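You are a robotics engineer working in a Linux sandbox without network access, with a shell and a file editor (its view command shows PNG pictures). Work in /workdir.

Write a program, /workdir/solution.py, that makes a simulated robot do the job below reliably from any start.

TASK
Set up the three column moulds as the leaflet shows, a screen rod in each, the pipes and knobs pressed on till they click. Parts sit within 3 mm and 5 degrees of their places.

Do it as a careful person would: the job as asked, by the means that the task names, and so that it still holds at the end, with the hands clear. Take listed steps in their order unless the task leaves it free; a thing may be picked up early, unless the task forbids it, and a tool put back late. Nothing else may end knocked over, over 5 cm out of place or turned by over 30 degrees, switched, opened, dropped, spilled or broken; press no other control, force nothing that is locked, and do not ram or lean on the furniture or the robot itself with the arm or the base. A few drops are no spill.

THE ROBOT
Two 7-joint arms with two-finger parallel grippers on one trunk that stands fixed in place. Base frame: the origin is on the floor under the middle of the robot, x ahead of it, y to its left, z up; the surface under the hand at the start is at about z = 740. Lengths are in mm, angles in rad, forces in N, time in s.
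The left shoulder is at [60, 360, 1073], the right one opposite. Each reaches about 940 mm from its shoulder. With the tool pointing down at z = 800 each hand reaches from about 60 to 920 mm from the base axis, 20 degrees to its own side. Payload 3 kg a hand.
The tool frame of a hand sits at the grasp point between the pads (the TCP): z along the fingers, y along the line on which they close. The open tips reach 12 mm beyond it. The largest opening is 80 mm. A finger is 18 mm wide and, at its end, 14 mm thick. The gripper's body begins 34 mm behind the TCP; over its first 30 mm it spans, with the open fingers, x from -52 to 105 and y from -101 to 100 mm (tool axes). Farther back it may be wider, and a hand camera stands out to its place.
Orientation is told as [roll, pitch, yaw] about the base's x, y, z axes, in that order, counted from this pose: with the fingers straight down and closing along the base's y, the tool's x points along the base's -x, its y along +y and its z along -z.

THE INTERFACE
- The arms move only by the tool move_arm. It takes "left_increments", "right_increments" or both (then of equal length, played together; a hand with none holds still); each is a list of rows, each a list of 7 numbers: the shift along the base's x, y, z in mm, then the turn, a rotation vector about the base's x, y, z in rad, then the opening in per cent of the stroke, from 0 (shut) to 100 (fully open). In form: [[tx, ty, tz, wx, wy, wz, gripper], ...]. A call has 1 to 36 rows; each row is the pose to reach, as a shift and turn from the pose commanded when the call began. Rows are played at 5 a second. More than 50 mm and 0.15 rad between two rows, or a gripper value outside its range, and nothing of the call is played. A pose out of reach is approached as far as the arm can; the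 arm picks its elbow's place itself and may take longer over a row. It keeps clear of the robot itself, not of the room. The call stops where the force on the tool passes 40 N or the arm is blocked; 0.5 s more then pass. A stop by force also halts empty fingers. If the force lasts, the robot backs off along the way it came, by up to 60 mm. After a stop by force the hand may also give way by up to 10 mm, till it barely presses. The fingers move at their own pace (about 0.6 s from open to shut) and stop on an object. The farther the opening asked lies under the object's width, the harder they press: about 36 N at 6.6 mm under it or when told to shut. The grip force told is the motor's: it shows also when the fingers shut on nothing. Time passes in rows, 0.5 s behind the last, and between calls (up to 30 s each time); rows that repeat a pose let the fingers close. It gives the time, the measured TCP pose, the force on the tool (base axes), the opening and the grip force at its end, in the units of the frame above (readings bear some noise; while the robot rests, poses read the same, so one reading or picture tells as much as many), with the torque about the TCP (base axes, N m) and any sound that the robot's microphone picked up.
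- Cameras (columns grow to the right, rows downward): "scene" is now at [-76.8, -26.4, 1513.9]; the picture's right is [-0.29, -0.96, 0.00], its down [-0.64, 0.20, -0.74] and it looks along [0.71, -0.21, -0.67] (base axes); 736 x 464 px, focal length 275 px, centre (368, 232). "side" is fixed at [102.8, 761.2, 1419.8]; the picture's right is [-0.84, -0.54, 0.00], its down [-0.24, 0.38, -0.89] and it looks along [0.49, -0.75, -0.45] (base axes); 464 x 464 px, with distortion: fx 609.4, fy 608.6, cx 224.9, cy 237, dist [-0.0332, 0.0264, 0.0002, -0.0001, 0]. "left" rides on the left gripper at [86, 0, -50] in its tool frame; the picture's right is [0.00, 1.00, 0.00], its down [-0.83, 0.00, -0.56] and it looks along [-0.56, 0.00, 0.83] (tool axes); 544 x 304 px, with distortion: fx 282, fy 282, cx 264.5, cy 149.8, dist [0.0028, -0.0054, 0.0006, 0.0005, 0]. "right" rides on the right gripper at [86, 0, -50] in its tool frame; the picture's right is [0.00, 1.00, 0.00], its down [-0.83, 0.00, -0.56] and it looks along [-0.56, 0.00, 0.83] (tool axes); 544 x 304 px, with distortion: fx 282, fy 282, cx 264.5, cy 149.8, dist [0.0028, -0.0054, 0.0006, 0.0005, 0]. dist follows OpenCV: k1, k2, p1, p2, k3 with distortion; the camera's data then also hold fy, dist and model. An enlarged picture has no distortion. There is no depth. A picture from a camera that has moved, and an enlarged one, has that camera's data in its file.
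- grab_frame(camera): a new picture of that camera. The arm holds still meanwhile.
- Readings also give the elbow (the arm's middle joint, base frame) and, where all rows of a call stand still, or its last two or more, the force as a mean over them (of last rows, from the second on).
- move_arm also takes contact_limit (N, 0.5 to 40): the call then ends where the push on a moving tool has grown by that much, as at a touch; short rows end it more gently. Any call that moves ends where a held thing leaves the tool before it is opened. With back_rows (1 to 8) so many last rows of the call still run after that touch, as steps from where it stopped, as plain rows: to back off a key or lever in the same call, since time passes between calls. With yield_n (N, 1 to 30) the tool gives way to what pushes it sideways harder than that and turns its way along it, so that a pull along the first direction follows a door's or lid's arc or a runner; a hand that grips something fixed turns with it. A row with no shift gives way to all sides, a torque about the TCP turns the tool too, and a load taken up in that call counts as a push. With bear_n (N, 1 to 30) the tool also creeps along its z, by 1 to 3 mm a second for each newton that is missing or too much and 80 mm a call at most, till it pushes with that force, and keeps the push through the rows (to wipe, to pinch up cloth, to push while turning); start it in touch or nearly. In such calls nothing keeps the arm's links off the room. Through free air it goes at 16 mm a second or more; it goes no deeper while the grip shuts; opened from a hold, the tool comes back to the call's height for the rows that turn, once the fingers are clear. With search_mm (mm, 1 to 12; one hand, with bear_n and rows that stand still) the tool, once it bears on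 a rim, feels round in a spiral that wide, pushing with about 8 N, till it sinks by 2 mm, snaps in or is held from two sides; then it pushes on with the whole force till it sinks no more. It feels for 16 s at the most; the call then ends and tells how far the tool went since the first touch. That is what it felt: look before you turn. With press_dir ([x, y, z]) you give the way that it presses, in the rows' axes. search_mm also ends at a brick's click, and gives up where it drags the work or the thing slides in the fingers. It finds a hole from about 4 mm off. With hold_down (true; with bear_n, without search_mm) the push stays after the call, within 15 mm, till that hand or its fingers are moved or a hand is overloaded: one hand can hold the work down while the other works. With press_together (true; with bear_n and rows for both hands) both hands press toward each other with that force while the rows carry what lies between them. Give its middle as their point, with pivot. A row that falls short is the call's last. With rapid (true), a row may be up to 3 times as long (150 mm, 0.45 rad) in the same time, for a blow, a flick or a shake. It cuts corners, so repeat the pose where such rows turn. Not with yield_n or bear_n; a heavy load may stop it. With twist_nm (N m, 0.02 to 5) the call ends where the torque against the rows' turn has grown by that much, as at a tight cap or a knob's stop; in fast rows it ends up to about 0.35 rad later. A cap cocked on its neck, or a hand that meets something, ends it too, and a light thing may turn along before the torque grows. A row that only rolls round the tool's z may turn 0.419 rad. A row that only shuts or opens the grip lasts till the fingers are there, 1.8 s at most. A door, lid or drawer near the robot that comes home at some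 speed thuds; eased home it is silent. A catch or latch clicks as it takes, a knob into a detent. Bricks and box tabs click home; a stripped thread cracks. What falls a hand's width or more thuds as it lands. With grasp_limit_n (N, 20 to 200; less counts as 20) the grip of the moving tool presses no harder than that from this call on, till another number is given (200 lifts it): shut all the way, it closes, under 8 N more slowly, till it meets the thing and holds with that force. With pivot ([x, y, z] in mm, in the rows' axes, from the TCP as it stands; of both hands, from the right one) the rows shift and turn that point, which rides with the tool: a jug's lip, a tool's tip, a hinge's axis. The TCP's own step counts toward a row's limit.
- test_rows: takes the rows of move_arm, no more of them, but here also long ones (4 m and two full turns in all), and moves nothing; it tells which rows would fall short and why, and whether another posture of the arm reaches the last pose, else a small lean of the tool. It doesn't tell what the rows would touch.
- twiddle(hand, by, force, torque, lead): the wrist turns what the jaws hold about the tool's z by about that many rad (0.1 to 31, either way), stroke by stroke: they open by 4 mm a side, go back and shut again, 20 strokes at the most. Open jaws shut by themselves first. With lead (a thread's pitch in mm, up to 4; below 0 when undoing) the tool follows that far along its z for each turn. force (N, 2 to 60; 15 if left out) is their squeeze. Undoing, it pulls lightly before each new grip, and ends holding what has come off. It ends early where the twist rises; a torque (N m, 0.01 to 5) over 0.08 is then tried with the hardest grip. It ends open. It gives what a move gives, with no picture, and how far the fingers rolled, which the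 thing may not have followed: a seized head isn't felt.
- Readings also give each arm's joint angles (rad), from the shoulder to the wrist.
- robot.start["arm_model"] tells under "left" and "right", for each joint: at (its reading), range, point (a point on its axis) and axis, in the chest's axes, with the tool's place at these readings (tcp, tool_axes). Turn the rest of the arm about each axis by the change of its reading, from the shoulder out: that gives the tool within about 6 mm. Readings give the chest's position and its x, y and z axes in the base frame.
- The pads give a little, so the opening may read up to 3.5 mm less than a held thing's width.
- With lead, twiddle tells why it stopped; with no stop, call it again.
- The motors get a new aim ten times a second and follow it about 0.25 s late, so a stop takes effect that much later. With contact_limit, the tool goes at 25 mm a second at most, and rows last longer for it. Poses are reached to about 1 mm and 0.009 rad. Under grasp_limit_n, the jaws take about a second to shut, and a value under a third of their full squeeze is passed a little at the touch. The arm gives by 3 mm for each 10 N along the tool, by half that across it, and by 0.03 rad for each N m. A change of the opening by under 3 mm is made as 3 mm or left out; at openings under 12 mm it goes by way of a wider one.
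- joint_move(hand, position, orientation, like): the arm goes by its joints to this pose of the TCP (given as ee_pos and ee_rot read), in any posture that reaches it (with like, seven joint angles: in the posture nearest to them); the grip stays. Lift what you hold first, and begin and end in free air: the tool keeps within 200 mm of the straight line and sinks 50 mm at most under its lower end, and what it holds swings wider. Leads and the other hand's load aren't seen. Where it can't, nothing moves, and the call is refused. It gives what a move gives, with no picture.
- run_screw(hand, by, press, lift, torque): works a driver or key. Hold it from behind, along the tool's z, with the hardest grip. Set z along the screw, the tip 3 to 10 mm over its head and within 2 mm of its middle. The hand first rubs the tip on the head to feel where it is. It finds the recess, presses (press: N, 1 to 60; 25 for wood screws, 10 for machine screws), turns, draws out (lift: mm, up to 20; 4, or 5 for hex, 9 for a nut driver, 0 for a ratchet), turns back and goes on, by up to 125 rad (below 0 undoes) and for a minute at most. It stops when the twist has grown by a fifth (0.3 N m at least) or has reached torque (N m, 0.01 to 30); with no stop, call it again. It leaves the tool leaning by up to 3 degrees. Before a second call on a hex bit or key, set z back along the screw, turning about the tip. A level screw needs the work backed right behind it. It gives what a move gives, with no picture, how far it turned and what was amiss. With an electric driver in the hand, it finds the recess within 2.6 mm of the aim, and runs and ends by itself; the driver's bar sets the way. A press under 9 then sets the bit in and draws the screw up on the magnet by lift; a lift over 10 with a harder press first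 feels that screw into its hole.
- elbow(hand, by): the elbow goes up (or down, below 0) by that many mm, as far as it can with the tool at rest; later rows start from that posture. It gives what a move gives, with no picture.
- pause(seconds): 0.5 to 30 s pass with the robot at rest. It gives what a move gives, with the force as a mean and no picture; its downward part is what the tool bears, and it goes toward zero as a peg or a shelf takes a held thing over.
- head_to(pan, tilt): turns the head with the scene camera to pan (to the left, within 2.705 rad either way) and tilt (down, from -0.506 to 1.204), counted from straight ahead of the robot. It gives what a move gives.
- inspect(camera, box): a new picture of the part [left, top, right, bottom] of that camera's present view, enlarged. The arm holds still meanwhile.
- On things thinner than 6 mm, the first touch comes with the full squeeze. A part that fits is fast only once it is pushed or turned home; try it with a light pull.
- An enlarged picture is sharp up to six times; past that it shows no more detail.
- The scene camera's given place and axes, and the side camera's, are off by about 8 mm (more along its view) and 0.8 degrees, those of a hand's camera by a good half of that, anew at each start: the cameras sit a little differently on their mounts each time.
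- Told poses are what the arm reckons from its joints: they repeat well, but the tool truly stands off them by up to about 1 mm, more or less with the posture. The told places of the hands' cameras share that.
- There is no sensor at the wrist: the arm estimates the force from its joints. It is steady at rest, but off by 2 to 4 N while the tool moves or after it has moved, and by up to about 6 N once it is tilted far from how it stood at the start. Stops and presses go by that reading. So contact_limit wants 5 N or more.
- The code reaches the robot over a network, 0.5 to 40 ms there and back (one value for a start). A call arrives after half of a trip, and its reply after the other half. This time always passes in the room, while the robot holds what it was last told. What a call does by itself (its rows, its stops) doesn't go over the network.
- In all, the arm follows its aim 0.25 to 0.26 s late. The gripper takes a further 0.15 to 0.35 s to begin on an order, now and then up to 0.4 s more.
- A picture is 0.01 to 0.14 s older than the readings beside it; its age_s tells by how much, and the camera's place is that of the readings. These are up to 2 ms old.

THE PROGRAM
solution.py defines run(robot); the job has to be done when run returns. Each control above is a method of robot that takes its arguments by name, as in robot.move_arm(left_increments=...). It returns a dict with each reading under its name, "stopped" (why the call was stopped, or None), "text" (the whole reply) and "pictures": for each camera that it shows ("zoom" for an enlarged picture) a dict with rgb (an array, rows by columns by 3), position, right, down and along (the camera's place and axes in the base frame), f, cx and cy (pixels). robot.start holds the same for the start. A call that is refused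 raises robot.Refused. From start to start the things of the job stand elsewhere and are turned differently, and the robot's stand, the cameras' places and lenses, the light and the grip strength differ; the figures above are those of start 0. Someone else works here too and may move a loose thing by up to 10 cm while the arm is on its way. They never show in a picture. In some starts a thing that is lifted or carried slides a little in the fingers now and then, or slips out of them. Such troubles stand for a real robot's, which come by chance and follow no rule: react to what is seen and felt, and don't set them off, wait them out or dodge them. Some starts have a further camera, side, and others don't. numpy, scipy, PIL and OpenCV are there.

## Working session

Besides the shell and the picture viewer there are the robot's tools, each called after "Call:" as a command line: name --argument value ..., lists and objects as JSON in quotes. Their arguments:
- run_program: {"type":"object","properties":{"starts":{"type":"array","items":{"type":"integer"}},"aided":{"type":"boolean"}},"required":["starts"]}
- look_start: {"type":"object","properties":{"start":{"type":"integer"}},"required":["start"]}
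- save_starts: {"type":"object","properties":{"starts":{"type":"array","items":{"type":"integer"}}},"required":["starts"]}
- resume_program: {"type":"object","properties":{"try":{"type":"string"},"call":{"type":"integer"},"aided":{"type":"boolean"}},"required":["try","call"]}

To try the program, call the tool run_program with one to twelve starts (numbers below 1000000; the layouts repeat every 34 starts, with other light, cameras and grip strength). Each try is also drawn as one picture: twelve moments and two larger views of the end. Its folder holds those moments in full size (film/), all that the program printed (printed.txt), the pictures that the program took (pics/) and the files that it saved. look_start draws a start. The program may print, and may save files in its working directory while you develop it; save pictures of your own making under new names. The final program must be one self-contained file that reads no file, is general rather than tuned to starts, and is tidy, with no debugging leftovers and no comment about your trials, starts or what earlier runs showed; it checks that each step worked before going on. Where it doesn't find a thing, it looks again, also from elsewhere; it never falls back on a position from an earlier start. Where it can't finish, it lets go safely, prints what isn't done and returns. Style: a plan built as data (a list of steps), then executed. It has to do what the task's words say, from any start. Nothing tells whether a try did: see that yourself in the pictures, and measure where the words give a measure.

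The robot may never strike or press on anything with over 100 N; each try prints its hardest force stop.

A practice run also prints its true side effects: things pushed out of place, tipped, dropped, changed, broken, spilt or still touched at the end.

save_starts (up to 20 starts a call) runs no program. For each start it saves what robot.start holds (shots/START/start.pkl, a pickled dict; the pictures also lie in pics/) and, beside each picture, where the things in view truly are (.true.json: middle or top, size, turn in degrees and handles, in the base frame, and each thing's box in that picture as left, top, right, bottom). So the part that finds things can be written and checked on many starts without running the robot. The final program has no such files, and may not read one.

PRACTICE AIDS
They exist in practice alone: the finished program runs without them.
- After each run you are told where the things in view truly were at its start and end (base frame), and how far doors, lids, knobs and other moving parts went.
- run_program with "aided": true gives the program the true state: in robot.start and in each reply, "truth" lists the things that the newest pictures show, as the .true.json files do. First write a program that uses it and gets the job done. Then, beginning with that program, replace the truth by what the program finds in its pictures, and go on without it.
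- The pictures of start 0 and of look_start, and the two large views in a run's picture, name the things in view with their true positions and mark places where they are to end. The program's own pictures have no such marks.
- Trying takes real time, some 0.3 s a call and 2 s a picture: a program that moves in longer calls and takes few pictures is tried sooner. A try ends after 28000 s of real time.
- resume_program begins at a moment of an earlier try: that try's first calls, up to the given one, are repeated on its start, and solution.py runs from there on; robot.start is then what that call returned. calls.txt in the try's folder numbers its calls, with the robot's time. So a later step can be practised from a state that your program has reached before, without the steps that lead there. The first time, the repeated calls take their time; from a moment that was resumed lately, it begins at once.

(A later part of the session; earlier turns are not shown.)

```bash
cd /workdir && cat src/d_arm.py src/e_plan.py
```

```text
# ---------------------------------------------------------------- the arms

class Trouble(Exception):
    """A step went wrong; the bench is looked at again and the step is tried anew."""


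class Stuck(Exception):
    """The job cannot go on."""


CAMERA_PLACE = (86.1, 0.0, -50.3)
WIDEST, HARDEST_PRESS = 80.0, 33.0
ROW_SHIFT, ROW_TURN, SLOW = 45.0, 0.13, 18.0
# The hand's body, a block on its side and its camera, as boxes in the tool frame.
BODY = [((-25, 25), (-104, 104), (-64, -34)), ((-35, 35), (-104, 104), (-100, -64)),
        ((-56, -25), (-20, 20), (-85, -47)), ((25, 113), (-20, 20), (-88, -46))]
HAND = np.vstack([cuboid(*box) for box in BODY + finger_boxes(WIDEST)])
FLANGE, WRIST_OFFSET, STRETCH, LINK_RADIUS, YAW_MIDDLE, YAW_PLAY = 207, 88, 719.4, 56, 0.76, 2.68
ROOMY, FAR = 18.0, 30.0
# Hands and loads cross the bench this high above it, over the tallest loose part.
CRUISE = 158.0


def box_gap(points, boxes):
    """The least distance from points to boxes, told up to FAR."""
    low, high = np.moveaxis(np.array(boxes, float), -1, 0)
    points = points[((points > low.min(0) - FAR) & (points < high.max(0) + FAR)).all(1)][:, None]
    outside = np.maximum(np.maximum(low - points, points - high), 0)
    return np.sqrt((outside ** 2).sum(-1).min(initial=FAR ** 2))


def line_gap(points, start, end):
    way, points = end - start, points - start
    along = np.clip(points @ way / (way @ way), 0, 1)
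    return np.sqrt(((points - along[:, None] * way) ** 2).sum(1).min(initial=1e6))


def lift_off_bench(tool, opening):
    """How far a tool has to be raised for the fingers and the hand to stay off the bench."""
    lifts = [0.0]
    for boxes, margin in ((finger_boxes(opening), 2.5), (BODY, 5.5)):
        lowest = (np.array(boxes) * tool[2, :3, None]).min(2).sum(1).min()
        lifts.append(BENCH + margin - tool[2, 3] - lowest)
    return max(lifts)


def unit(vector):
    return vector / norm(vector)


class Arm:
    """One arm with its hand and camera, and the part that it holds."""

    def __init__(self, robot, side):
        self.robot, self.side, self.reply = robot, side, robot.start
        self.sign = 1 if side == "left" else -1
        self.shoulder = np.add(robot.start["chest position"], (60, 360 * self.sign, 0))
        self.camera, self.wide = Camera(), robot.start["pictures"][side]
        # The bias makes the hand's readings agree with the told place of its camera.
        self.bias = np.zeros(3)
        self.bias = self.wide["position"] - apply(self.pose(), CAMERA_PLACE)
        self.aim, self.opening = self.pose(), WIDEST
        self.load = self.held = self.hold = None
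        self.snapped, self.wall = False, YS[0]

    def reading(self, name):
        return np.array(self.reply[f"{self.side}_{name}"], float)

    def pose(self):
        roll, pitch, yaw = self.reading("ee_rot")
        place = shift(*self.reading("ee_pos") + self.bias)
        return place @ spin(z=yaw) @ spin(y=pitch) @ spin(x=roll) @ DOWN

    def grips(self, hold):
        return hold.width - 5 < self.reading("gripper_width") < hold.width + 3

    # -- where the arm can be

    def wrist(self, tool):
        along = tool[:3, 2]
        flange = tool[:3, 3] - FLANGE * along
        out = flange - self.shoulder
        return flange - WRIST_OFFSET * unit(out - along * (out @ along))

    def yaw(self, tool):
        """The hand's heading, and how far that is from the middle of the last joint's range."""
        x, y, _ = tool[:3, 3] - self.shoulder
        middle = np.arctan2(y, x) - self.sign * YAW_MIDDLE
        off = wrap(heading_of(tool) - middle)
        return middle + off, abs(off)

    def slack(self, tool):
        """How much farther than this pose the arm could stretch; below zero if out of reach."""
        return STRETCH - norm(self.wrist(tool) - self.shoulder)

    def links(self, tool):
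        """The ends of the hand's neck, of the wrist's axle and of the forearm's last stretch."""
        wrist = self.wrist(tool)
        back = unit(self.shoulder - wrist)
        across = 75 * unit(np.cross(back, tool[:3, 2]))
        return np.array([apply(tool, [(0, 0, -150), (0, 0, -FLANGE)]),
                         (wrist - across, wrist + across), (wrist, wrist + 150 * back)])

    def wall_gap(self, tool):
        """How far the hand, its load and the wrist are from the wall at the bench's right end."""
        points = np.vstack([HAND, apply(self.held, self.load.shape.corners)]) if self.load else HAND
        return min(apply(tool, points)[:, 1].min(),
                   self.links(tool)[..., 1].min() - LINK_RADIUS) - self.wall

    def clearance(self, tool, opening, cloud):
        """The least distance from hand, wrist and forearm to a cloud; zero if on the bench."""
        links = self.links(tool)
        if lift_off_bench(tool, opening) > 0.5 or self.wrist(tool)[2] < BENCH + 65:
            return 0.0
        high_up = cloud[cloud[:, 2] > links[..., 2].min() - LINK_RADIUS - FAR]
        return min(box_gap(apply(inv(tool), cloud), BODY + finger_boxes(opening)),
                   *(line_gap(high_up, *link) - LINK_RADIUS for link in links), self.wall_gap(tool))

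    def sweep(self, start, end, bow=0.0, pace=ROW_SHIFT):
        """Poses from one to another, turning the way that the last joint allows."""
        ends = []
        for pose in (start, end):
            yaw = self.yaw(pose)[0]
            ends.append(np.r_[place_of(pose), yaw, turn_of(spin(z=-yaw) @ pose @ DOWN)])
        way = ends[1] - ends[0]
        rows = max((norm(way[:3]) + np.pi * bow) / pace, norm(way[3:]) / ROW_TURN)
        poses = []
        for share in np.linspace(0, 1, int(rows) + 2):
            now = ends[0] + share * way
            now[:2] += bow * np.sin(np.pi * share) * unit(self.shoulder[:2] - now[:2])
            poses.append(shift(*now[:3]) @ spin(z=now[3]) @ spin(*now[4:]) @ DOWN)
        return poses

    def lowest(self, tool):
        """The height of the lowest point of the fingers and of what they hold."""
        points = np.vstack([cuboid(*box) for box in finger_boxes(self.opening)])
        if self.load:
            points = np.vstack([points, apply(self.held, self.load.shape.cloud)])
        return apply(tool, points)[:, 2].min()

    def cruising(self, tool):
        """A pose raised, if need be, to where the hand may cross the bench."""
        return self.within_reach(shift(z=max(BENCH + CRUISE - self.lowest(tool), 0)) @ tool)

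    def leeway(self):
        """How far the load could slide down and still be held."""
        return self.load.shape.height - self.hold.low

    def passes(self, tool, opening, cloud):
        if self.slack(tool) < 0:
            return False
        if self.load:
            own = self.load.shape.cloud
            box = np.c_[own.min(0) - (0, 0, self.leeway()), own.max(0)]
            if box_gap(apply(inv(tool @ self.held), cloud), [box]) < 10:
                return False
        return self.clearance(tool, opening, cloud) > ROOMY

    def within_reach(self, tool, slack=1.5):
        """A pose drawn off the wall, and toward the shoulder till the arm has some slack."""
        for _ in range(3):
            tool = shift(y=max(ROOMY + 2 - self.wall_gap(tool), 0)) @ tool
            inward = unit((self.shoulder - self.wrist(tool)) * (1, 1, 0))
            tool = shift(*inward * max(slack - self.slack(tool), 0)) @ tool
        return tool

    def route(self, goal, opening, cloud):
        """The lowest way up, across and down to a goal that keeps clear of a cloud."""
        ends = [self.cruising(pose) for pose in (self.aim, goal)]
        slack = min(12, *map(self.slack, ends))
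        for rise, bow in sorted(product(range(0, 330, 25), (0, 80, 160)), key=sum):
            level = min(pose[2, 3] for pose in ends) + rise
            tops = [shift(z=max(level - pose[2, 3], 0)) @ pose for pose in ends]
            across = [self.within_reach(pose, slack) for pose in self.sweep(*tops, bow)]
            if all(self.passes(pose, opening, cloud) for pose in across):
                marks = [self.aim, ends[0], *across, ends[1], goal]
                paces = [SLOW] + [ROW_SHIFT + 4] * (len(marks) - 3) + [SLOW]
                return [pose for start, end, pace in zip(marks, marks[1:], paces)
                        if not np.allclose(start, end, atol=0.002)
                        for pose in self.sweep(start, end, pace=pace)[1:]] or [goal]
        return None

    def reaches(self, stops):
        """Asks the robot whether its joints allow the way to each of some poses in turn."""
        marks = [self.aim] + [pose for stop in stops
                              for pose in (self.cruising(stop), stop, self.cruising(stop))]
        poses = [pose for start, end in zip(marks, marks[1:])
                 for pose in self.sweep(start, end, pace=100)[:0:-4][::-1]]
        rows = {f"{self.side}_increments": [self.row(pose) for pose in poses[:36]]}
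        try:
            return "fall short" not in self.robot.test_rows(**rows)["text"]
        except self.robot.Refused:
            return False

    # -- moving

    def row(self, pose):
        return np.r_[place_of(pose) - place_of(self.aim), turn_of(pose @ inv(self.aim)),
                     100 * self.opening / WIDEST].tolist()

    def play(self, poses, **options):
        """Moves through poses; tells why the move was stopped, if it was."""
        while poses:
            rows = list(takewhile(lambda row: norm(row[3:6]) < 2.6, map(self.row, poses[:36])))
            try:
                self.reply = self.robot.move_arm(**{f"{self.side}_increments": rows}, **options)
            except self.robot.Refused as refusal:
                raise Trouble(f"a move was refused ({refusal})") from refusal
            self.snapped |= any(line.startswith("heard") and "snap" in line
                                for line in self.reply["text"].splitlines())
            if self.reply["stopped"]:
                self.aim = self.pose()
                return self.reply["stopped"]
            self.aim, poses = poses[len(rows) - 1], poses[len(rows):]
        return None

    def check_load(self):
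        if self.load and not self.grips(self.hold):
            name, self.load = self.load.shape.name, None
            raise Trouble(f"the {name} left the fingers")

    def follow(self, poses):
        stopped = self.play(poses + poses[-1:])
        self.check_load()
        if stopped:
            raise Trouble(f"the {self.side} arm was stopped on its way")

    def go(self, goal):
        self.follow(self.sweep(self.aim, goal, pace=SLOW)[1:])

    def move(self, x=0.0, y=0.0, z=0.0):
        self.go(shift(x, y, z) @ self.aim)

    def nudge(self, goal):
        """Moves by what the readings tell to be missing to a goal."""
        now = self.pose()
        turned = spin(*turn_of(goal @ inv(now))) @ shift(*-place_of(self.aim)) @ self.aim
        self.go(shift(*place_of(self.aim) + place_of(goal) - place_of(now)) @ turned)

    def travel(self, goal, bench, opening=None):
        cloud = bench.cloud() if bench else np.zeros((0, 3))
        self.opening = self.opening if opening is None else opening
        if distance(self.aim, self.pose()) > 3 or abs(self.aim[2, 3] - self.pose()[2, 3]) > 3:
            self.aim = self.pose()
        poses = self.route(goal, max(self.opening, self.reading("gripper_width")), cloud)
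        if poses is None:
            raise Trouble(f"no clear way for the {self.side} arm")
        self.follow(poses)
        if norm(place_of(self.pose()) - place_of(goal)) > 2:
            self.nudge(goal)
        error = inv(goal) @ self.pose()
        if norm(place_of(error)) > 5 or norm(turn_of(error)) > 0.04:
            raise Trouble(f"the {self.side} arm fell short of its goal")

    def lower(self, depth, limit=7.0):
        """Goes straight down till it is there or touches something; tells if it got there."""
        goal, rest, stop = shift(z=-depth) @ self.aim, self.reading("force"), np.inf
        for _ in range(5):
            count = int(abs(self.aim[2, 3] - goal[2, 3]) / 5) + 1
            steps = np.linspace(self.aim[2, 3] - goal[2, 3], 0, count + 1)[1:]
            stopped = self.play([shift(z=step) @ goal for step in steps], contact_limit=limit)
            self.check_load()
            if not stopped:
                return True
            height = self.aim[2, 3]
            self.aim = shift(z=height - goal[2, 3]) @ goal
            if norm(self.reading("force") - rest) > 4 or height > stop - 1.5:
                break
            stop = height
        return False

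    def press(self):
        """Pushes straight down, a little harder each time, till something snaps; then eases off."""
        rest = self.aim
        for depth in np.arange(4, 45, 4):
            if self.snapped or self.reading("force")[2] > HARDEST_PRESS:
                break
            if self.play([shift(z=-depth + 2) @ rest, shift(z=-depth) @ rest]):
                break
        self.go(shift(z=self.pose()[2, 3] - self.aim[2, 3] - 1) @ self.aim)

    def set_opening(self, opening):
        self.opening = min(opening, WIDEST)
        self.play([self.aim] * 3)

    # -- looking

    def look(self, points=None):
        """Takes a picture, enlarged round some points if they are given."""
        tool, width = self.pose(), self.reading("gripper_width")
        if points is None:
            picture = self.robot.grab_frame(camera=self.side)["pictures"][self.side]
            return View(self.camera, picture, tool, width)
        mount = shift(*CAMERA_PLACE) @ spin(y=-0.596) @ spin(z=np.pi / 2) @ self.camera.error
        local = apply(inv(tool @ mount), points)
        pixels = self.wide["f"] * local[:, :2] / np.maximum(local[:, 2:], 2.0)
        pixels += self.wide["cx"], self.wide["cy"]
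        size = np.array(self.wide["rgb"].shape[1::-1])
        half = size / 2 * np.clip((np.ptp(np.clip(pixels, 0, size), axis=0) + 24) / size,
                                  1 / 6, 1).max()
        middle = (np.clip(pixels.min(0), 0, size) + np.clip(pixels.max(0), 0, size)) / 2
        middle = np.clip(middle, half, size - half)
        box = [int(round(edge)) for edge in (*middle - half, *middle + half)]
        picture = self.robot.inspect(camera=self.side, box=box)["pictures"]["zoom"]
        return View(self.camera, picture, tool, width)

# ---------------------------------------------------------------- choosing grasps

# One carry: the part, taken at `source` by an arm whose tool has the pose `grip` in the part's
# frame, and brought to `goal`, which is either its place or a free spot on the bench.
Leg = namedtuple("Leg", "cost arm thing hold grip source goal final")
LEANS = (0.0, 0.17, -0.17, 0.32, -0.32, 0.47, -0.47, 0.6, -0.6)
STEEP_LEANS = (0.67, 0.74, 0.82)
ROLLS = (0.0, 0.2, -0.2, 0.35, -0.35, 0.5, -0.5)
LEAN_COST, CARRY_COST, LEAST_GAP, STEEPEST = 40.0, 45.0, 2.5, 1.3


def grip_of(hold, lean):
    """The tool's pose in a standing part's frame."""
    tips = 12 * np.cos(lean) + 9 * abs(np.sin(lean))
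    middle = shift(0, hold.y, hold.low + tips) @ spin(z=hold.yaw)
    return middle @ tool_pose(np.sign(lean) * hold.short, 0, 0, lean=lean)


def fallen_grips(part):
    """Yields the ways to take a fallen part so that leaning the hand turns it toward upright."""
    shape, poses = part.shape, [part.pose]
    if shape is PIPE:
        poses.append(part.pose @ shift(z=shape.height) @ spin(y=np.pi))
    upside_down = tilt_of(part.pose) > 3.0
    for pose, hold, roll in product(poses, shape.waists, ROUND[::4] if upside_down else ROLLS):
        heading, tilt = np.arctan2(pose[1, 2], pose[0, 2]), tilt_of(pose)
        pose = shift(*place_of(pose)) @ spin(z=heading) @ spin(y=tilt) @ spin(z=roll)
        up = pose[2, :3] * (1, 0, 1)
        for lean, yaw in product(np.radians(range(-56, 57, 7)), (0, np.pi)):
            grip = shift(z=hold.low + 12) @ spin(y=-tilt) @ tool_pose(0, 0, 0, yaw, lean)
            lift = lift_off_bench(pose @ grip, opening_of(hold))
            grip = shift(*lift * up / (up @ up)) @ grip
            if (lift < (14 if upside_down else 8.5)
                    and box_gap(apply(inv(grip), shape.cloud), BODY) > 3):
                cost = LEAN_COST * tilt_of(pose @ grip @ DOWN) + 1.5 * lift
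                yield cost + 15 * shape.waists.index(hold), pose, grip, hold


def opening_of(hold):
    return min(hold.width + 2 * hold.gap, WIDEST)


def cheapest(legs):
    return min(filter(None, legs), key=lambda leg: leg.cost, default=None)


class Planner:
    """Finds the next carry that brings a part to its place, or nearer to it."""

    def __init__(self, bench, arms):
        self.bench, self.arms = bench, arms

    def stance(self, arm, turns, pose, hold, grip, cloud, other_end=None):
        """The cost of the best way to hold a part at a pose, and the pose turned to suit it."""
        if norm(place_of(pose) - arm.shoulder) > STRETCH + FLANGE + 100:
            return None
        options = []
        for turn in turns:
            turned = pose @ spin(z=turn)
            tool = turned @ grip
            slack, (yaw, off) = arm.slack(tool), arm.yaw(tool)
            outward = yaw - np.arctan2(*(tool[:3, 3] - arm.shoulder)[1::-1])
            swing = 0.0 if other_end is None else yaw - arm.yaw(other_end @ grip)[0]
            if slack > 1.5 and off < YAW_PLAY:
                options.append((0.4 * max(25 - slack, 0) + 2 * abs(outward) + swing ** 2, turned))
        best, near = None, cloud[norm(cloud[:, :2] - pose[:2, 3], axis=1) < 400]
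        for cost, turned in sorted(options, key=lambda option: option[0]):
            if best and cost > best[0]:
                break
            gap = arm.clearance(turned @ grip, opening_of(hold), near)
            cost += 0.04 * (FAR - gap) ** 2 + 4 * max(8 - gap, 0)
            if gap > LEAST_GAP and (best is None or cost < best[0]):
                best = cost, turned
        return best

    def puts(self, shape, seat):
        """The ways to hold a part in its place, the best first."""
        cloud, legs = self.bench.cloud(), []
        holds = [hold for hold in shape.holds if hold.final]
        for lean, arm, hold in product(LEANS, self.arms, holds):
            grip = grip_of(hold, lean)
            put = self.stance(arm, shape.turns, seat, hold, grip, cloud)
            if put:
                cost = put[0] + LEAN_COST * abs(lean) + 3 * holds.index(hold)
                legs.append(Leg(cost, arm, None, hold, grip, None, put[1], True))
        return sorted(legs, key=lambda leg: leg.cost)

    def direct(self, thing, pose, puts):
        """The best carry from a pose on the bench straight to the part's place."""
        cloud, best = self.bench.cloud([thing]), None
        for put in puts:
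            if best and put.cost > best.cost:
                break
            take = self.stance(put.arm, thing.shape.turns, pose, put.hold, put.grip, cloud,
                               put.goal)
            if take:
                leg = put._replace(cost=put.cost + take[0], thing=thing, source=take[1])
                best = cheapest([best, leg])
        return best

    def takes(self, thing, without=()):
        """The ways to pick a part up at all, the best first."""
        shape, cloud, legs = thing.shape, self.bench.cloud((thing, *without)), []
        if thing.fallen():
            turns, ways = [0.0], fallen_grips(thing)
        else:
            turns = shape.turns
            ways = [(LEAN_COST * abs(lean) + hold.short, thing.pose, grip_of(hold, lean), hold)
                    for lean, hold in product(LEANS + STEEP_LEANS, shape.holds)]
        for (cost, pose, grip, hold), arm in product(ways, self.arms):
            cost += 10 * self.arms.index(arm)
            if legs and not thing.fallen() and cost > cheapest(legs).cost + 15:
                continue
            take = self.stance(arm, turns, pose, hold, grip, cloud)
            if take:
                legs.append(Leg(cost + take[0], arm, thing, hold, grip, take[1], None, False))
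        return sorted(legs, key=lambda leg: leg.cost)

    def spots(self, thing, tilt, cloud):
        """Free poses on the bench for a part at a tilt, the near and roomy ones first."""
        bench, shape, found = self.bench, thing.shape, []
        foot = apply(shape.lie(tilt), shape.cloud[::max(1, len(shape.cloud) // 80)]) * (1, 1, 0)
        if shape.round:
            foot = np.vstack([foot, circle(norm(foot, axis=1).max(), 0)])
        others, clutter = cKDTree(cloud[:, :2]), cKDTree(bench.clutter[:, :2])
        yaws = [0.0] if shape.round else np.radians([0, 30, -30, 60, -60, 90])
        for x, y, yaw in product(XS[::12], YS[::12], yaws):
            pose = shift(x, y, BENCH) @ spin(z=yaw)
            points = apply(pose, foot)
            if bench.holds(points, 20).all():
                room = min(tree.query(points[:, :2], distance_upper_bound=110)[0].min() - margin
                           for tree, margin in ((others, 0), (clutter, 25)))
                if room > 20:
                    way = 0.1 * distance(pose, thing.pose) + 10 * abs(yaw)
                    found.append((way - min(room, 70), pose))
        return [pose for _, pose in sorted(found, key=lambda pair: pair[0])]

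    def landings(self, take, tilt, spots, cloud):
        """Yields carries that leave a part at one of some spots, as low as the hand allows."""
        lie = take.thing.shape.lie(tilt)
        lie = shift(z=lift_off_bench(shift(z=BENCH) @ lie @ take.grip, opening_of(take.hold))) @ lie
        for k, spot in enumerate(spots):
            turns = take.thing.shape.turns
            if take.thing.fallen() and tilt == tilt_of(take.thing.pose):
                # A lying part is raised most easily when its top points to the shoulder.
                inward = np.arctan2(*(take.arm.shoulder - place_of(spot))[1::-1])
                turns = inward + np.linspace(-0.6, 0.6, 7)
            put = self.stance(take.arm, turns, spot, take.hold, lie @ take.grip, cloud,
                              take.source @ inv(lie))
            if put:
                cost = take.cost + put[0] + 0.03 * distance(spot, take.source)
                yield k, take._replace(cost=CARRY_COST + cost, goal=put[1] @ lie)

    def relay(self, thing, worth):
        """The best carry to a free spot, given what it costs to go on from each spot."""
        cloud, legs, onward = self.bench.cloud([thing]), [], {}
        tilt = tilt_of(thing.pose) * thing.fallen()
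        spots = self.spots(thing, tilt, cloud)
        for take in self.takes(thing)[:6]:
            for k, leg in self.landings(take, tilt, spots, cloud):
                if k not in onward:
                    onward[k] = worth(leg.goal)
                if onward[k] is not None:
                    legs.append(leg._replace(cost=leg.cost + onward[k]))
                if len(legs) >= 10:
                    break
            if legs:
                break
        return cheapest(legs)

    def tipping(self, part, takes, tilts):
        """The best carry that leaves a fallen part at one of some tilts."""
        cloud, options = self.bench.cloud([part]), []
        spots = {tilt: self.spots(part, tilt, cloud)[:60] for tilt in tilts}
        for take, tilt in product(takes, tilts):
            tool = shift(z=BENCH) @ part.shape.lie(tilt) @ take.grip
            lift, lean = lift_off_bench(tool, opening_of(take.hold)), tilt_of(tool @ DOWN)
            if lift < 9 and lean < STEEPEST:
                options.append((take.cost + 100 * tilt + 2 * lift + LEAN_COST * lean ** 2,
                                take, tilt))
        for _, take, tilt in sorted(options, key=lambda option: option[0])[:40]:
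            legs = [leg for _, leg in islice(self.landings(take, tilt, spots[tilt], cloud), 6)]
            for leg in sorted(legs, key=lambda leg: leg.cost)[:2]:
                if leg.arm.reaches([leg.source @ leg.grip, leg.goal @ leg.grip]):
                    return leg
        return None

    def righting(self, part):
        """The best carry that turns a fallen part upright, or else as near to that as can be."""
        shape, now, takes = part.shape, tilt_of(part.pose), self.takes(part)
        lower = [lie + over for lie in shape.lies for over in (0, 0.08)
                 if shape.sway < lie < now - 0.3]
        for tilts in (np.linspace(0, shape.sway, 4), lower, [now]):
            leg = self.tipping(part, takes, tilts)
            if leg:
                return leg
        return self.clear_way(part)

    def refuge(self, arm):
        """A free spot for the part that an arm holds."""
        part, cloud = Thing(arm.load.shape, arm.pose() @ arm.held), self.bench.cloud()
        take = Leg(0.0, arm, part, arm.hold, inv(arm.held), part.pose, None, False)
        tilt = tilt_of(part.pose) * part.fallen()
        legs = self.landings(take, tilt, self.spots(part, tilt, cloud), cloud)
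        best = cheapest(leg for _, leg in islice(legs, 10))
        if best is None:
            raise Stuck(f"there is no room to set the {part.shape.name} down")
        return best.goal

    def clear_way(self, part):
        """The best carry that takes another loose part out of the way of this one."""
        others = [other for other in self.bench.loose() if other is not part]

        def gap(take, other, pose):
            return take.arm.clearance(take.source @ take.grip, opening_of(take.hold),
                                      apply(pose, other.shape.cloud))

        def blockers(take):
            return [other for other in others if gap(take, other, other.pose) <= LEAST_GAP]

        takes = sorted(self.takes(part, others),
                       key=lambda take: take.cost + CARRY_COST * len(blockers(take)))
        for take in takes[:4]:
            rest = take.cost + CARRY_COST * len(blockers(take))
            best = cheapest(self.relay(other, lambda spot: rest if gap(take, other, spot) > FAR - 1
                                       else None) for other in blockers(take))
            if best:
                return best
        return None

    def placing(self, parts, puts):
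        """The best carry that takes one of some standing parts to its place, or nearer to it."""
        best = cheapest(self.direct(part, part.pose, puts) for part in parts)
        if best and best.cost < puts[0].cost + CARRY_COST:
            return best
        for part in parts:
            def onward(spot):
                leg = self.direct(part, spot, puts)
                return leg and leg.cost

            best = cheapest([best, self.relay(part, onward)])
        return best or cheapest(self.clear_way(part) for part in parts)

    def next_leg(self, shape, seat):
        puts, footprint = self.puts(shape, seat), cKDTree(apply(seat, shape.cloud)[:, :2])

        def gap(part):
            return footprint.query(part.cloud()[:, :2])[0].min()

        nearest, parts = min(self.bench.loose(), key=gap, default=None), self.bench.loose(shape)
        if nearest and (not puts or gap(nearest) < 3):
            return self.relay(nearest, lambda spot: 0 if distance(spot, seat) > 150 else None)
        leg = self.placing([part for part in parts if not part.fallen()], puts)
        for part in filter(Thing.fallen, parts):
            leg = leg or self.righting(part)
        return leg
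```

```bash
cd /workdir && cat src/f_job.py
```

```text
# ---------------------------------------------------------------- the job

# A step sets one part at `y` along the base, with its foot `seat` above the base's foot. The part
# slides in over the last `entry` mm, round or into its `guide`; it is let go `drop` above its
# seat, after being pressed on if it `snaps`.
Step = namedtuple("Step", "shape y seat entry guide drop snaps")
PLAN = ([Step(BUNG, y, 8, 10, BASE, 0, False) for y in SOCKETS]
        + [Step(PIPE, y, 30, 12, BUNG, 0, True) for y in SOCKETS]
        + [Step(YOKE, 0, 90, 50, PIPE, 5, False)]
        + [Step(ROD, y, 42, 98, PIPE, 0, False) for y in SOCKETS]
        + [Step(LID, y, 132, 52, PIPE, 0, False) for y in SOCKETS]
        + [Step(KNOB, y, 172, 12, LID, 0, True) for y in SOCKETS])

# Tool poses as x, y, z, yaw and lean: in the robot's frame to park and to find the base, and from
# the base's foot to calibrate a camera and to look over the bench.
PARKING = {"right": (500, -480, 1080), "left": (450, 430, 1100)}
LOOKOUTS = [(590, y, 1060) for y in (-320, -60, -580, 120)]
CLOSE_UPS = [(-25, -10, 220), (-35, -35, 230, 1.3), (-105, -10, 190, 0, -0.35),
             (-35, 15, 230, -1.3)]
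SURVEY = [(-65, -250, 300), (-235, -270, 320), (-235, -10, 320), (-235, 250, 320),
          (-185, 430, 310), (-95, 220, 310)]
SECOND_SURVEY = [(-40, 290, 290, 0.5), (-130, 100, 270, 0.8), (-130, 0, 270, -0.8),
                 (-60, -330, 290, -0.5), (-330, -330, 300), (-330, -50, 300), (-330, 250, 300)]
INSPECTION = (-75, 0, 200)
LEFT_SURVEY = [(-225, 370, 310, -0.6), (-145, 350, 260, -1.2)]
IN_HAND = (1.2, 0.3, 3, 0.01, 0.06, 0.04)
# Where a part is aimed, along the hand's x and y, after each time that it would not go in.
RETRIES = ((0, 0), (1.2, 0), (-1.2, 0), (0, 0), (0, 1.2), (0, -1.2))
# The yoke's way over the pipes' rims: toward the robot, along the base, height and tilt.
THREADING = ((6, 0, 7, 0.2), (6, 0, 1.5, 0.2), (-3.5, 0, 1.5, 0.2), (-3.5, 2, 1.5, 0.2),
             (-3.5, -2, 1.5, 0.2), (-3.5, 0, 1.5, 0.2), (-3, 0, -5, 0), (0, 0, -8, 0))
LINED_UP, ATTEMPTS = 3, 14


class Job:
    def __init__(self, robot):
        self.right, self.left = self.arms = Arm(robot, "right"), Arm(robot, "left")
        self.bench = self.origin = self.focus = None
        self.placed, self.misses = {}, Counter()

    # -- getting to know the bench

    def park(self, arm):
        goal = tool_pose(*PARKING[arm.side])
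        if not np.allclose(arm.aim, goal, atol=5):
            arm.travel(goal, self.bench)

    def look_from(self, arm, origin, station, points=None):
        goal = arm.within_reach(origin @ tool_pose(*station), 5)
        for _ in range(4 if self.bench else 0):
            if not arm.passes(goal, WIDEST, self.bench.cloud()):
                goal = arm.within_reach(shift(z=25) @ goal, 5)
        arm.travel(goal, self.bench, WIDEST)
        return arm.look(points)

    def find_base(self):
        for lookout in LOOKOUTS:
            self.right.travel(tool_pose(*lookout), None, WIDEST)
            view = self.right.look()
            for pose in candidates(view, BASE, [], most=3):
                trial = Thing(BASE, pose)
                fit([view], [trial], [], (10, 10, 8, 0, 0, 0.05), (12, 8, 5, 3, 2, 1.5))
                if view.match(trial, []).merit > 0.3:
                    return Thing(BASE, pose)
        raise Stuck("the base plate was not found")

    def survey(self):
        """Finds the base, calibrates the right camera on it, and finds all else on the bench."""
        self.park(self.left)
        base = self.find_base()
        self.origin = self.focus = shift(*place_of(base.pose))
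        close = [self.look_from(self.right, self.origin, station, base.cloud())
                 for station in CLOSE_UPS]
        views = [self.look_from(self.right, self.origin, station) for station in SURVEY]
        fit(close, [base], [], (10, 10, 0, 0, 0, 0.05), (12, 10, 8, 6, 4),
            camera_spread=(8, 8, 8, 0, 0, 0))
        fit(close + views, [base], [], (3, 3, 0, 0, 0, 0.02), (4, 3, 2, 1, 0.7, 0.5, 0.5),
            camera_spread=(4, 4, 4, 0.01, 0.01, 0.01))
        self.bench = Bench(base)
        self.bench.search(views, least=0.7)
        self.bench.find_edges(views)
        self.right.wall = self.bench.right_end()
        self.bench.search(views)
        views += self.find_missing()
        self.bench.map_clutter(views)

    def examine(self, suspect):
        """Looks closely and from three sides at what may be a part, to tell how it lies."""
        arm, middle, views = self.right, suspect.middle(), []
        outward = np.arctan2(*(middle - arm.shoulder)[1::-1])
        round_it = np.vstack([suspect.cloud()[::9] + step for step in cuboid(*[(-22, 22)] * 3)])
        self.park(self.left)
        for turn in (-0.8, 0, 0.8):
            with suppress(Trouble):
                origin = shift(*middle[:2], BENCH) @ spin(z=outward + turn)
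                views.append(self.look_from(arm, origin, INSPECTION, round_it))
        if views:
            self.bench.identify(views, suspect)

    def find_missing(self):
        """Looks from one station after another till the place of every part is known."""
        bench, views = self.bench, []
        stations = sorted(SURVEY, key=lambda station: distance(
            self.origin @ shift(station[0] + 130, station[1]), self.focus)) + SECOND_SURVEY
        for station in stations:
            if not any(map(bench.missing, KIT)):
                break
            self.park(self.left)
            try:
                view = self.look_from(self.right, self.origin, station)
            except Trouble:
                continue
            views.append(view)
            bench.confirm([view], bench.loose())
            for shape in filter(bench.missing, KIT):
                for suspect in bench.suspects(view, shape)[:3]:
                    if bench.missing(shape) and bench.has_room(suspect):
                        self.examine(suspect)
        return views

    def calibrate_left(self):
        """Makes the left camera agree with what the right one has found."""
        views = [self.look_from(self.left, self.origin, station) for station in LEFT_SURVEY]
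        things = [Thing(thing.shape, thing.pose) for thing in self.bench.things
                  if thing.shape in (BASE, BUNG, PIPE)]
        fit(views, things, things, (0.7, 0.7, 0.3, 0, 0, 0.003), (12, 10, 7, 5, 3, 2, 1.5, 1),
            camera_spread=(4, 4, 4, 0.01, 0.01, 0.01))

    # -- taking and setting down

    def sight(self, leg, things):
        """Makes sure that a part is still there, and tells the tool's pose for taking it."""
        bench, view = self.bench, leg.arm.look()
        known = len(bench.things)
        bench.confirm([view], things)
        match = view.match(leg.thing, bench.things)
        if leg.thing in bench.things and match.seen > 0.2 and match.share < 0.5:
            bench.things.remove(leg.thing)
        if len(bench.things) < known:
            raise Trouble("a part is not where it was")
        return leg.thing.pose @ leg.grip

    def fetch(self, leg):
        arm, part, bench = leg.arm, leg.thing, self.bench
        part.pose = self.focus = leg.source
        self.park(self.left if arm is self.right else self.right)
        if arm.camera.bench is None:
            self.calibrate_left()
        arm.travel(arm.cruising(leg.source @ leg.grip), bench, opening_of(leg.hold))
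        grasp = self.sight(leg, bench.loose())
        if arm.clearance(grasp, arm.opening, bench.cloud([part])) < 1:
            raise Trouble(f"there is no room for the hand at the {part.shape.name}")
        above = part.cloud()[:, 2].max() + 14 - arm.lowest(grasp)
        if above + 20 < arm.aim[2, 3] - grasp[2, 3]:
            arm.go(shift(z=above + 10) @ grasp)
            grasp = self.sight(leg, [part])
        arm.nudge(shift(z=above) @ grasp)
        if not arm.lower(arm.pose()[2, 3] - grasp[2, 3]):
            raise Trouble(f"the hand touched something on its way to the {part.shape.name}")
        if norm(place_of(arm.pose()) - place_of(grasp)) > 1.5:
            arm.nudge(grasp)
        arm.set_opening(0)
        bench.things.remove(part)
        if not arm.grips(leg.hold):
            arm.set_opening(opening_of(leg.hold))
            raise Trouble(f"the fingers missed the {part.shape.name}")
        held = inv(arm.pose()) @ grasp @ inv(leg.grip)
        held[1, 3] = inv(leg.grip)[1, 3]
        arm.load, arm.hold, arm.held = part, leg.hold, held

    def study_load(self, arm, view):
        """Measures how the part lies between the fingers, where it may have slid or swung."""
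        shape, trials = arm.load.shape, []
        axes = shift(*place_of(view.tool)) @ spin(z=heading_of(view.tool))
        slides = np.arange(0, arm.leeway(), 6)
        for slips in ([(0, 0)], product(slides, [0]), product(slides, (-0.3, -0.15, 0.15, 0.3))):
            for slide, swing in slips:
                part = Thing(shape, axes @ spin(y=swing) @ shift(z=-slide) @ inv(axes)
                             @ view.tool @ arm.held)
                fit([view], [part], [], IN_HAND, (4, 3, 2.5, 1.5, 0.8, 0.5, 0.4), frame=axes)
                match = view.match(part, [])
                trials.append((match.share - 0.008 * slide - 0.3 * abs(swing), match, part))
            _, match, part = max(trials, key=lambda trial: trial[0])
            if match.share > 0.8 or match.seen < 0.2:
                break
        if match.share < 0.5 and match.seen >= 0.2:
            raise Trouble(f"the {shape.name} does not show between the fingers")
        arm.held = inv(view.tool) @ part.pose
        return part

    def let_go(self, arm, pose):
        part = arm.load
        arm.set_opening(opening_of(arm.hold))
        part.pose, arm.load = pose, None
        self.bench.things.append(part)
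        clear = part.cloud()[:, 2].max() + 20 - arm.lowest(arm.aim)
        arm.go(arm.cruising(shift(z=clear) @ arm.aim))

    def set_down(self, arm, spot, doubtful=False):
        """Leaves a part on the bench; if there is doubt about how it then lies, it is examined."""
        part, hover = arm.load, shift(z=25 + min(arm.leeway(), 36)) @ spot @ inv(arm.held)
        arm.travel(arm.within_reach(hover), self.bench)
        with suppress(Trouble):
            self.study_load(arm, arm.look(apply(arm.pose() @ arm.held, part.shape.cloud)))
        arm.nudge(shift(z=12) @ spot @ inv(arm.held))
        arm.lower(14)
        if (arm.pose() @ arm.held)[2, 3] > spot[2, 3] + 6:
            raise Trouble(f"the {part.shape.name} touched something above the bench")
        self.let_go(arm, spot)
        if doubtful:
            self.focus = spot
            self.bench.things.remove(part)
            self.examine(part)

    # -- putting in place

    def guides(self, step):
        if step.guide is BASE:
            return [self.bench.base]
        return [thing for other, thing in self.placed.items() if other.shape is step.guide
                and (step.shape is YOKE or other.y == step.y)]

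    def check_grip(self, arm, step, seat):
        """Makes sure that the part, as it now lies between the fingers, can still be put in."""
        tool = shift(z=step.drop) @ seat @ inv(arm.held)
        slid = place_of(inv(arm.held))[2] - place_of(grip_of(arm.hold, tilt_of(tool @ DOWN)))[2]
        if (tilt_of(arm.pose() @ arm.held) > 0.12 or step.snaps and slid > 6 or arm.slack(tool) < 0
                or arm.clearance(tool, opening_of(arm.hold), self.bench.cloud()) < 0.5):
            raise Trouble(f"the {step.shape.name} has shifted in the fingers")

    def take_aim(self, arm, step, seat):
        """Looks at the part and its guides together, and tells where its seat truly is."""
        guides = [Thing(guide.shape, guide.pose) for guide in self.guides(step)]
        foot = step.shape.cloud[step.shape.cloud[:, 2] < 35]
        view = arm.look(np.vstack([apply(arm.pose() @ arm.held, foot),
                                   apply(shift(z=step.entry) @ seat, foot[foot[:, 2] < 5]),
                                   apply(seat @ shift(z=step.entry * (step.guide is PIPE)),
                                         circle(32, 0))]))
        part = self.study_load(arm, view)
        self.check_grip(arm, step, seat)
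        others = [thing for thing in self.bench.things if thing not in self.guides(step)]
        fit([view], guides, [part, *guides, *others], (1.5, 1.5, 0.4, 0, 0, 0.002),
            (3, 2, 1.2, 0.7, 0.5, 0.4))
        moves = [apply(new.pose @ inv(old.pose), place_of(seat)) - place_of(seat)
                 for new, old in zip(guides, self.guides(step))
                 if view.match(new, [part, *guides, *others]).share > 0.5]
        return shift(*np.mean(moves or [np.zeros(3)], axis=0)) @ seat

    def line_up(self, arm, mouth):
        """Brings the part down to just above its mouth, taking out what the readings show amiss."""
        arm.nudge(shift(z=16) @ mouth @ inv(arm.held))
        for height in (10, 6, LINED_UP):
            arm.move(*place_of(mouth) + (0, 0, height) - place_of(arm.pose() @ arm.held))

    def thread(self, arm, mouth):
        """Dips the yoke's near side past the pipes' rims and draws the pipes into its rings."""
        near = np.sign((arm.shoulder - place_of(mouth)) @ mouth[:3, 0])
        tool = shift(z=-LINED_UP) @ inv(mouth) @ arm.aim
        marks = [arm.aim] + [mouth @ shift(near * x, y, z) @ spin(y=near * tilt) @ tool
                             for x, y, z, tilt in THREADING]
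        arm.play([pose for start, end in zip(marks, marks[1:])
                  for pose in arm.sweep(start, end, pace=2.5)[1:] + [end]], contact_limit=14)
        arm.check_load()
        return (arm.pose() @ arm.held)[2, 3] < mouth[2, 3] + THREADING[-1][2] + 1.8

    def enter(self, arm, step, goal):
        """Lowers the part from its mouth to its seat; tells whether it went in."""
        def height():
            return (arm.pose() @ arm.held)[2, 3] - goal[2, 3]

        if step.shape is not YOKE or self.thread(arm, shift(z=step.entry) @ goal):
            arm.lower(height() - (step.drop or -1.5))
            if height() < step.drop + (5 if step.snaps else 2.5):
                return True
        arm.move(z=step.entry + 22 - height())
        return False

    def install(self, arm, step, seat):
        name = step.shape.name
        hover = step.entry + max(26, arm.leeway() + 10)
        arm.travel(arm.within_reach(shift(z=hover) @ seat @ inv(arm.held)), self.bench)
        self.focus, arm.snapped = seat, False
        for _ in range(4):
            goal = self.take_aim(arm, step, seat)
            aside = arm.aim[:3, :2] @ RETRIES[self.misses[step] % len(RETRIES)]
            self.line_up(arm, shift(*aside[:2], step.entry) @ goal)
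            if self.enter(arm, step, goal):
                break
            self.misses[step] += 1
        else:
            raise Trouble(f"the {name} would not go in")
        if step.snaps:
            arm.press()
            if not arm.snapped:
                raise Trouble(f"the {name} did not click")
            arm.move(*(place_of(goal) - place_of(arm.pose() @ arm.held))[:2])
        part = arm.load
        self.let_go(arm, seat)
        self.check_seat(arm, part)
        part.seated, self.placed[step] = True, part

    def check_seat(self, arm, part):
        """Looks whether a part sits in its place; if not, it counts as loose again."""
        view, trial = arm.look(part.cloud()), Thing(part.shape, part.pose)
        others = [thing for thing in self.bench.things if thing is not part]
        for spread, windows in (((1.5, 1.5, 1, 0.02, 0.02, 0.01), (3, 2, 1.2, 0.7, 0.5)),
                                ((3, 3, 8, 0.1, 0.1, 0.01), (9, 6, 4, 2.5, 1.5, 1, 0.7))):
            fit([view], [trial], others, spread, windows)
            match = view.match(trial, others, metal=bool(part.shape.metal))
            if match.seen < 0.1:
                return
            if match.share > 0.5:
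                break
        else:
            self.bench.things.remove(part)
            raise Trouble(f"the {part.shape.name} does not show in its place")
        if norm(trial.middle() - part.middle()) > 3 or tilt_of(trial.pose) > np.radians(5):
            part.pose = trial.pose
            raise Trouble(f"the {part.shape.name} sits badly")

    # -- working through the plan

    def free_hands(self):
        for arm in self.arms:
            if arm.load:
                self.set_down(arm, Planner(self.bench, self.arms).refuge(arm), doubtful=True)

    def advance(self, step):
        """Makes the one carry that brings a step nearest to being done."""
        self.free_hands()
        self.find_missing()
        seat = self.bench.base.pose @ shift(0, step.y, step.seat)
        leg = Planner(self.bench, self.arms).next_leg(step.shape, shift(z=step.drop) @ seat)
        if leg is None:
            raise Stuck(f"no {step.shape.name} was found within reach")
        self.fetch(leg)
        if leg.final:
            self.install(leg.arm, step, shift(z=-step.drop) @ leg.goal)
        else:
            self.set_down(leg.arm, leg.goal, doubtful=leg.thing.fallen())

    def perform(self, step):
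        for _ in range(ATTEMPTS):
            try:
                self.advance(step)
            except Trouble as trouble:
                print(f"Trying again, as {trouble}.")
            if step in self.placed:
                return
        raise Stuck(f"the {step.shape.name} could not be put in its place")

    def withdraw(self):
        """Sets down what is still held and takes the hands away."""
        for arm in self.arms:
            with suppress(Trouble, Stuck):
                self.free_hands()
            with suppress(Trouble):
                if arm.load:
                    arm.lower(arm.lowest(arm.pose()) - BENCH)
                    self.let_go(arm, arm.pose() @ arm.held)
            with suppress(Trouble):
                self.park(arm)


def run(robot):
    job = Job(robot)
    try:
        job.survey()
        for step in PLAN:
            job.perform(step)
    except (Trouble, Stuck) as reason:
        print(f"Giving up, as {reason}.")
    job.withdraw()
    for step in PLAN:
        if step not in job.placed:
            print(f"Not done: the {step.shape.name} at {step.y:+.0f} mm along the base.")
```

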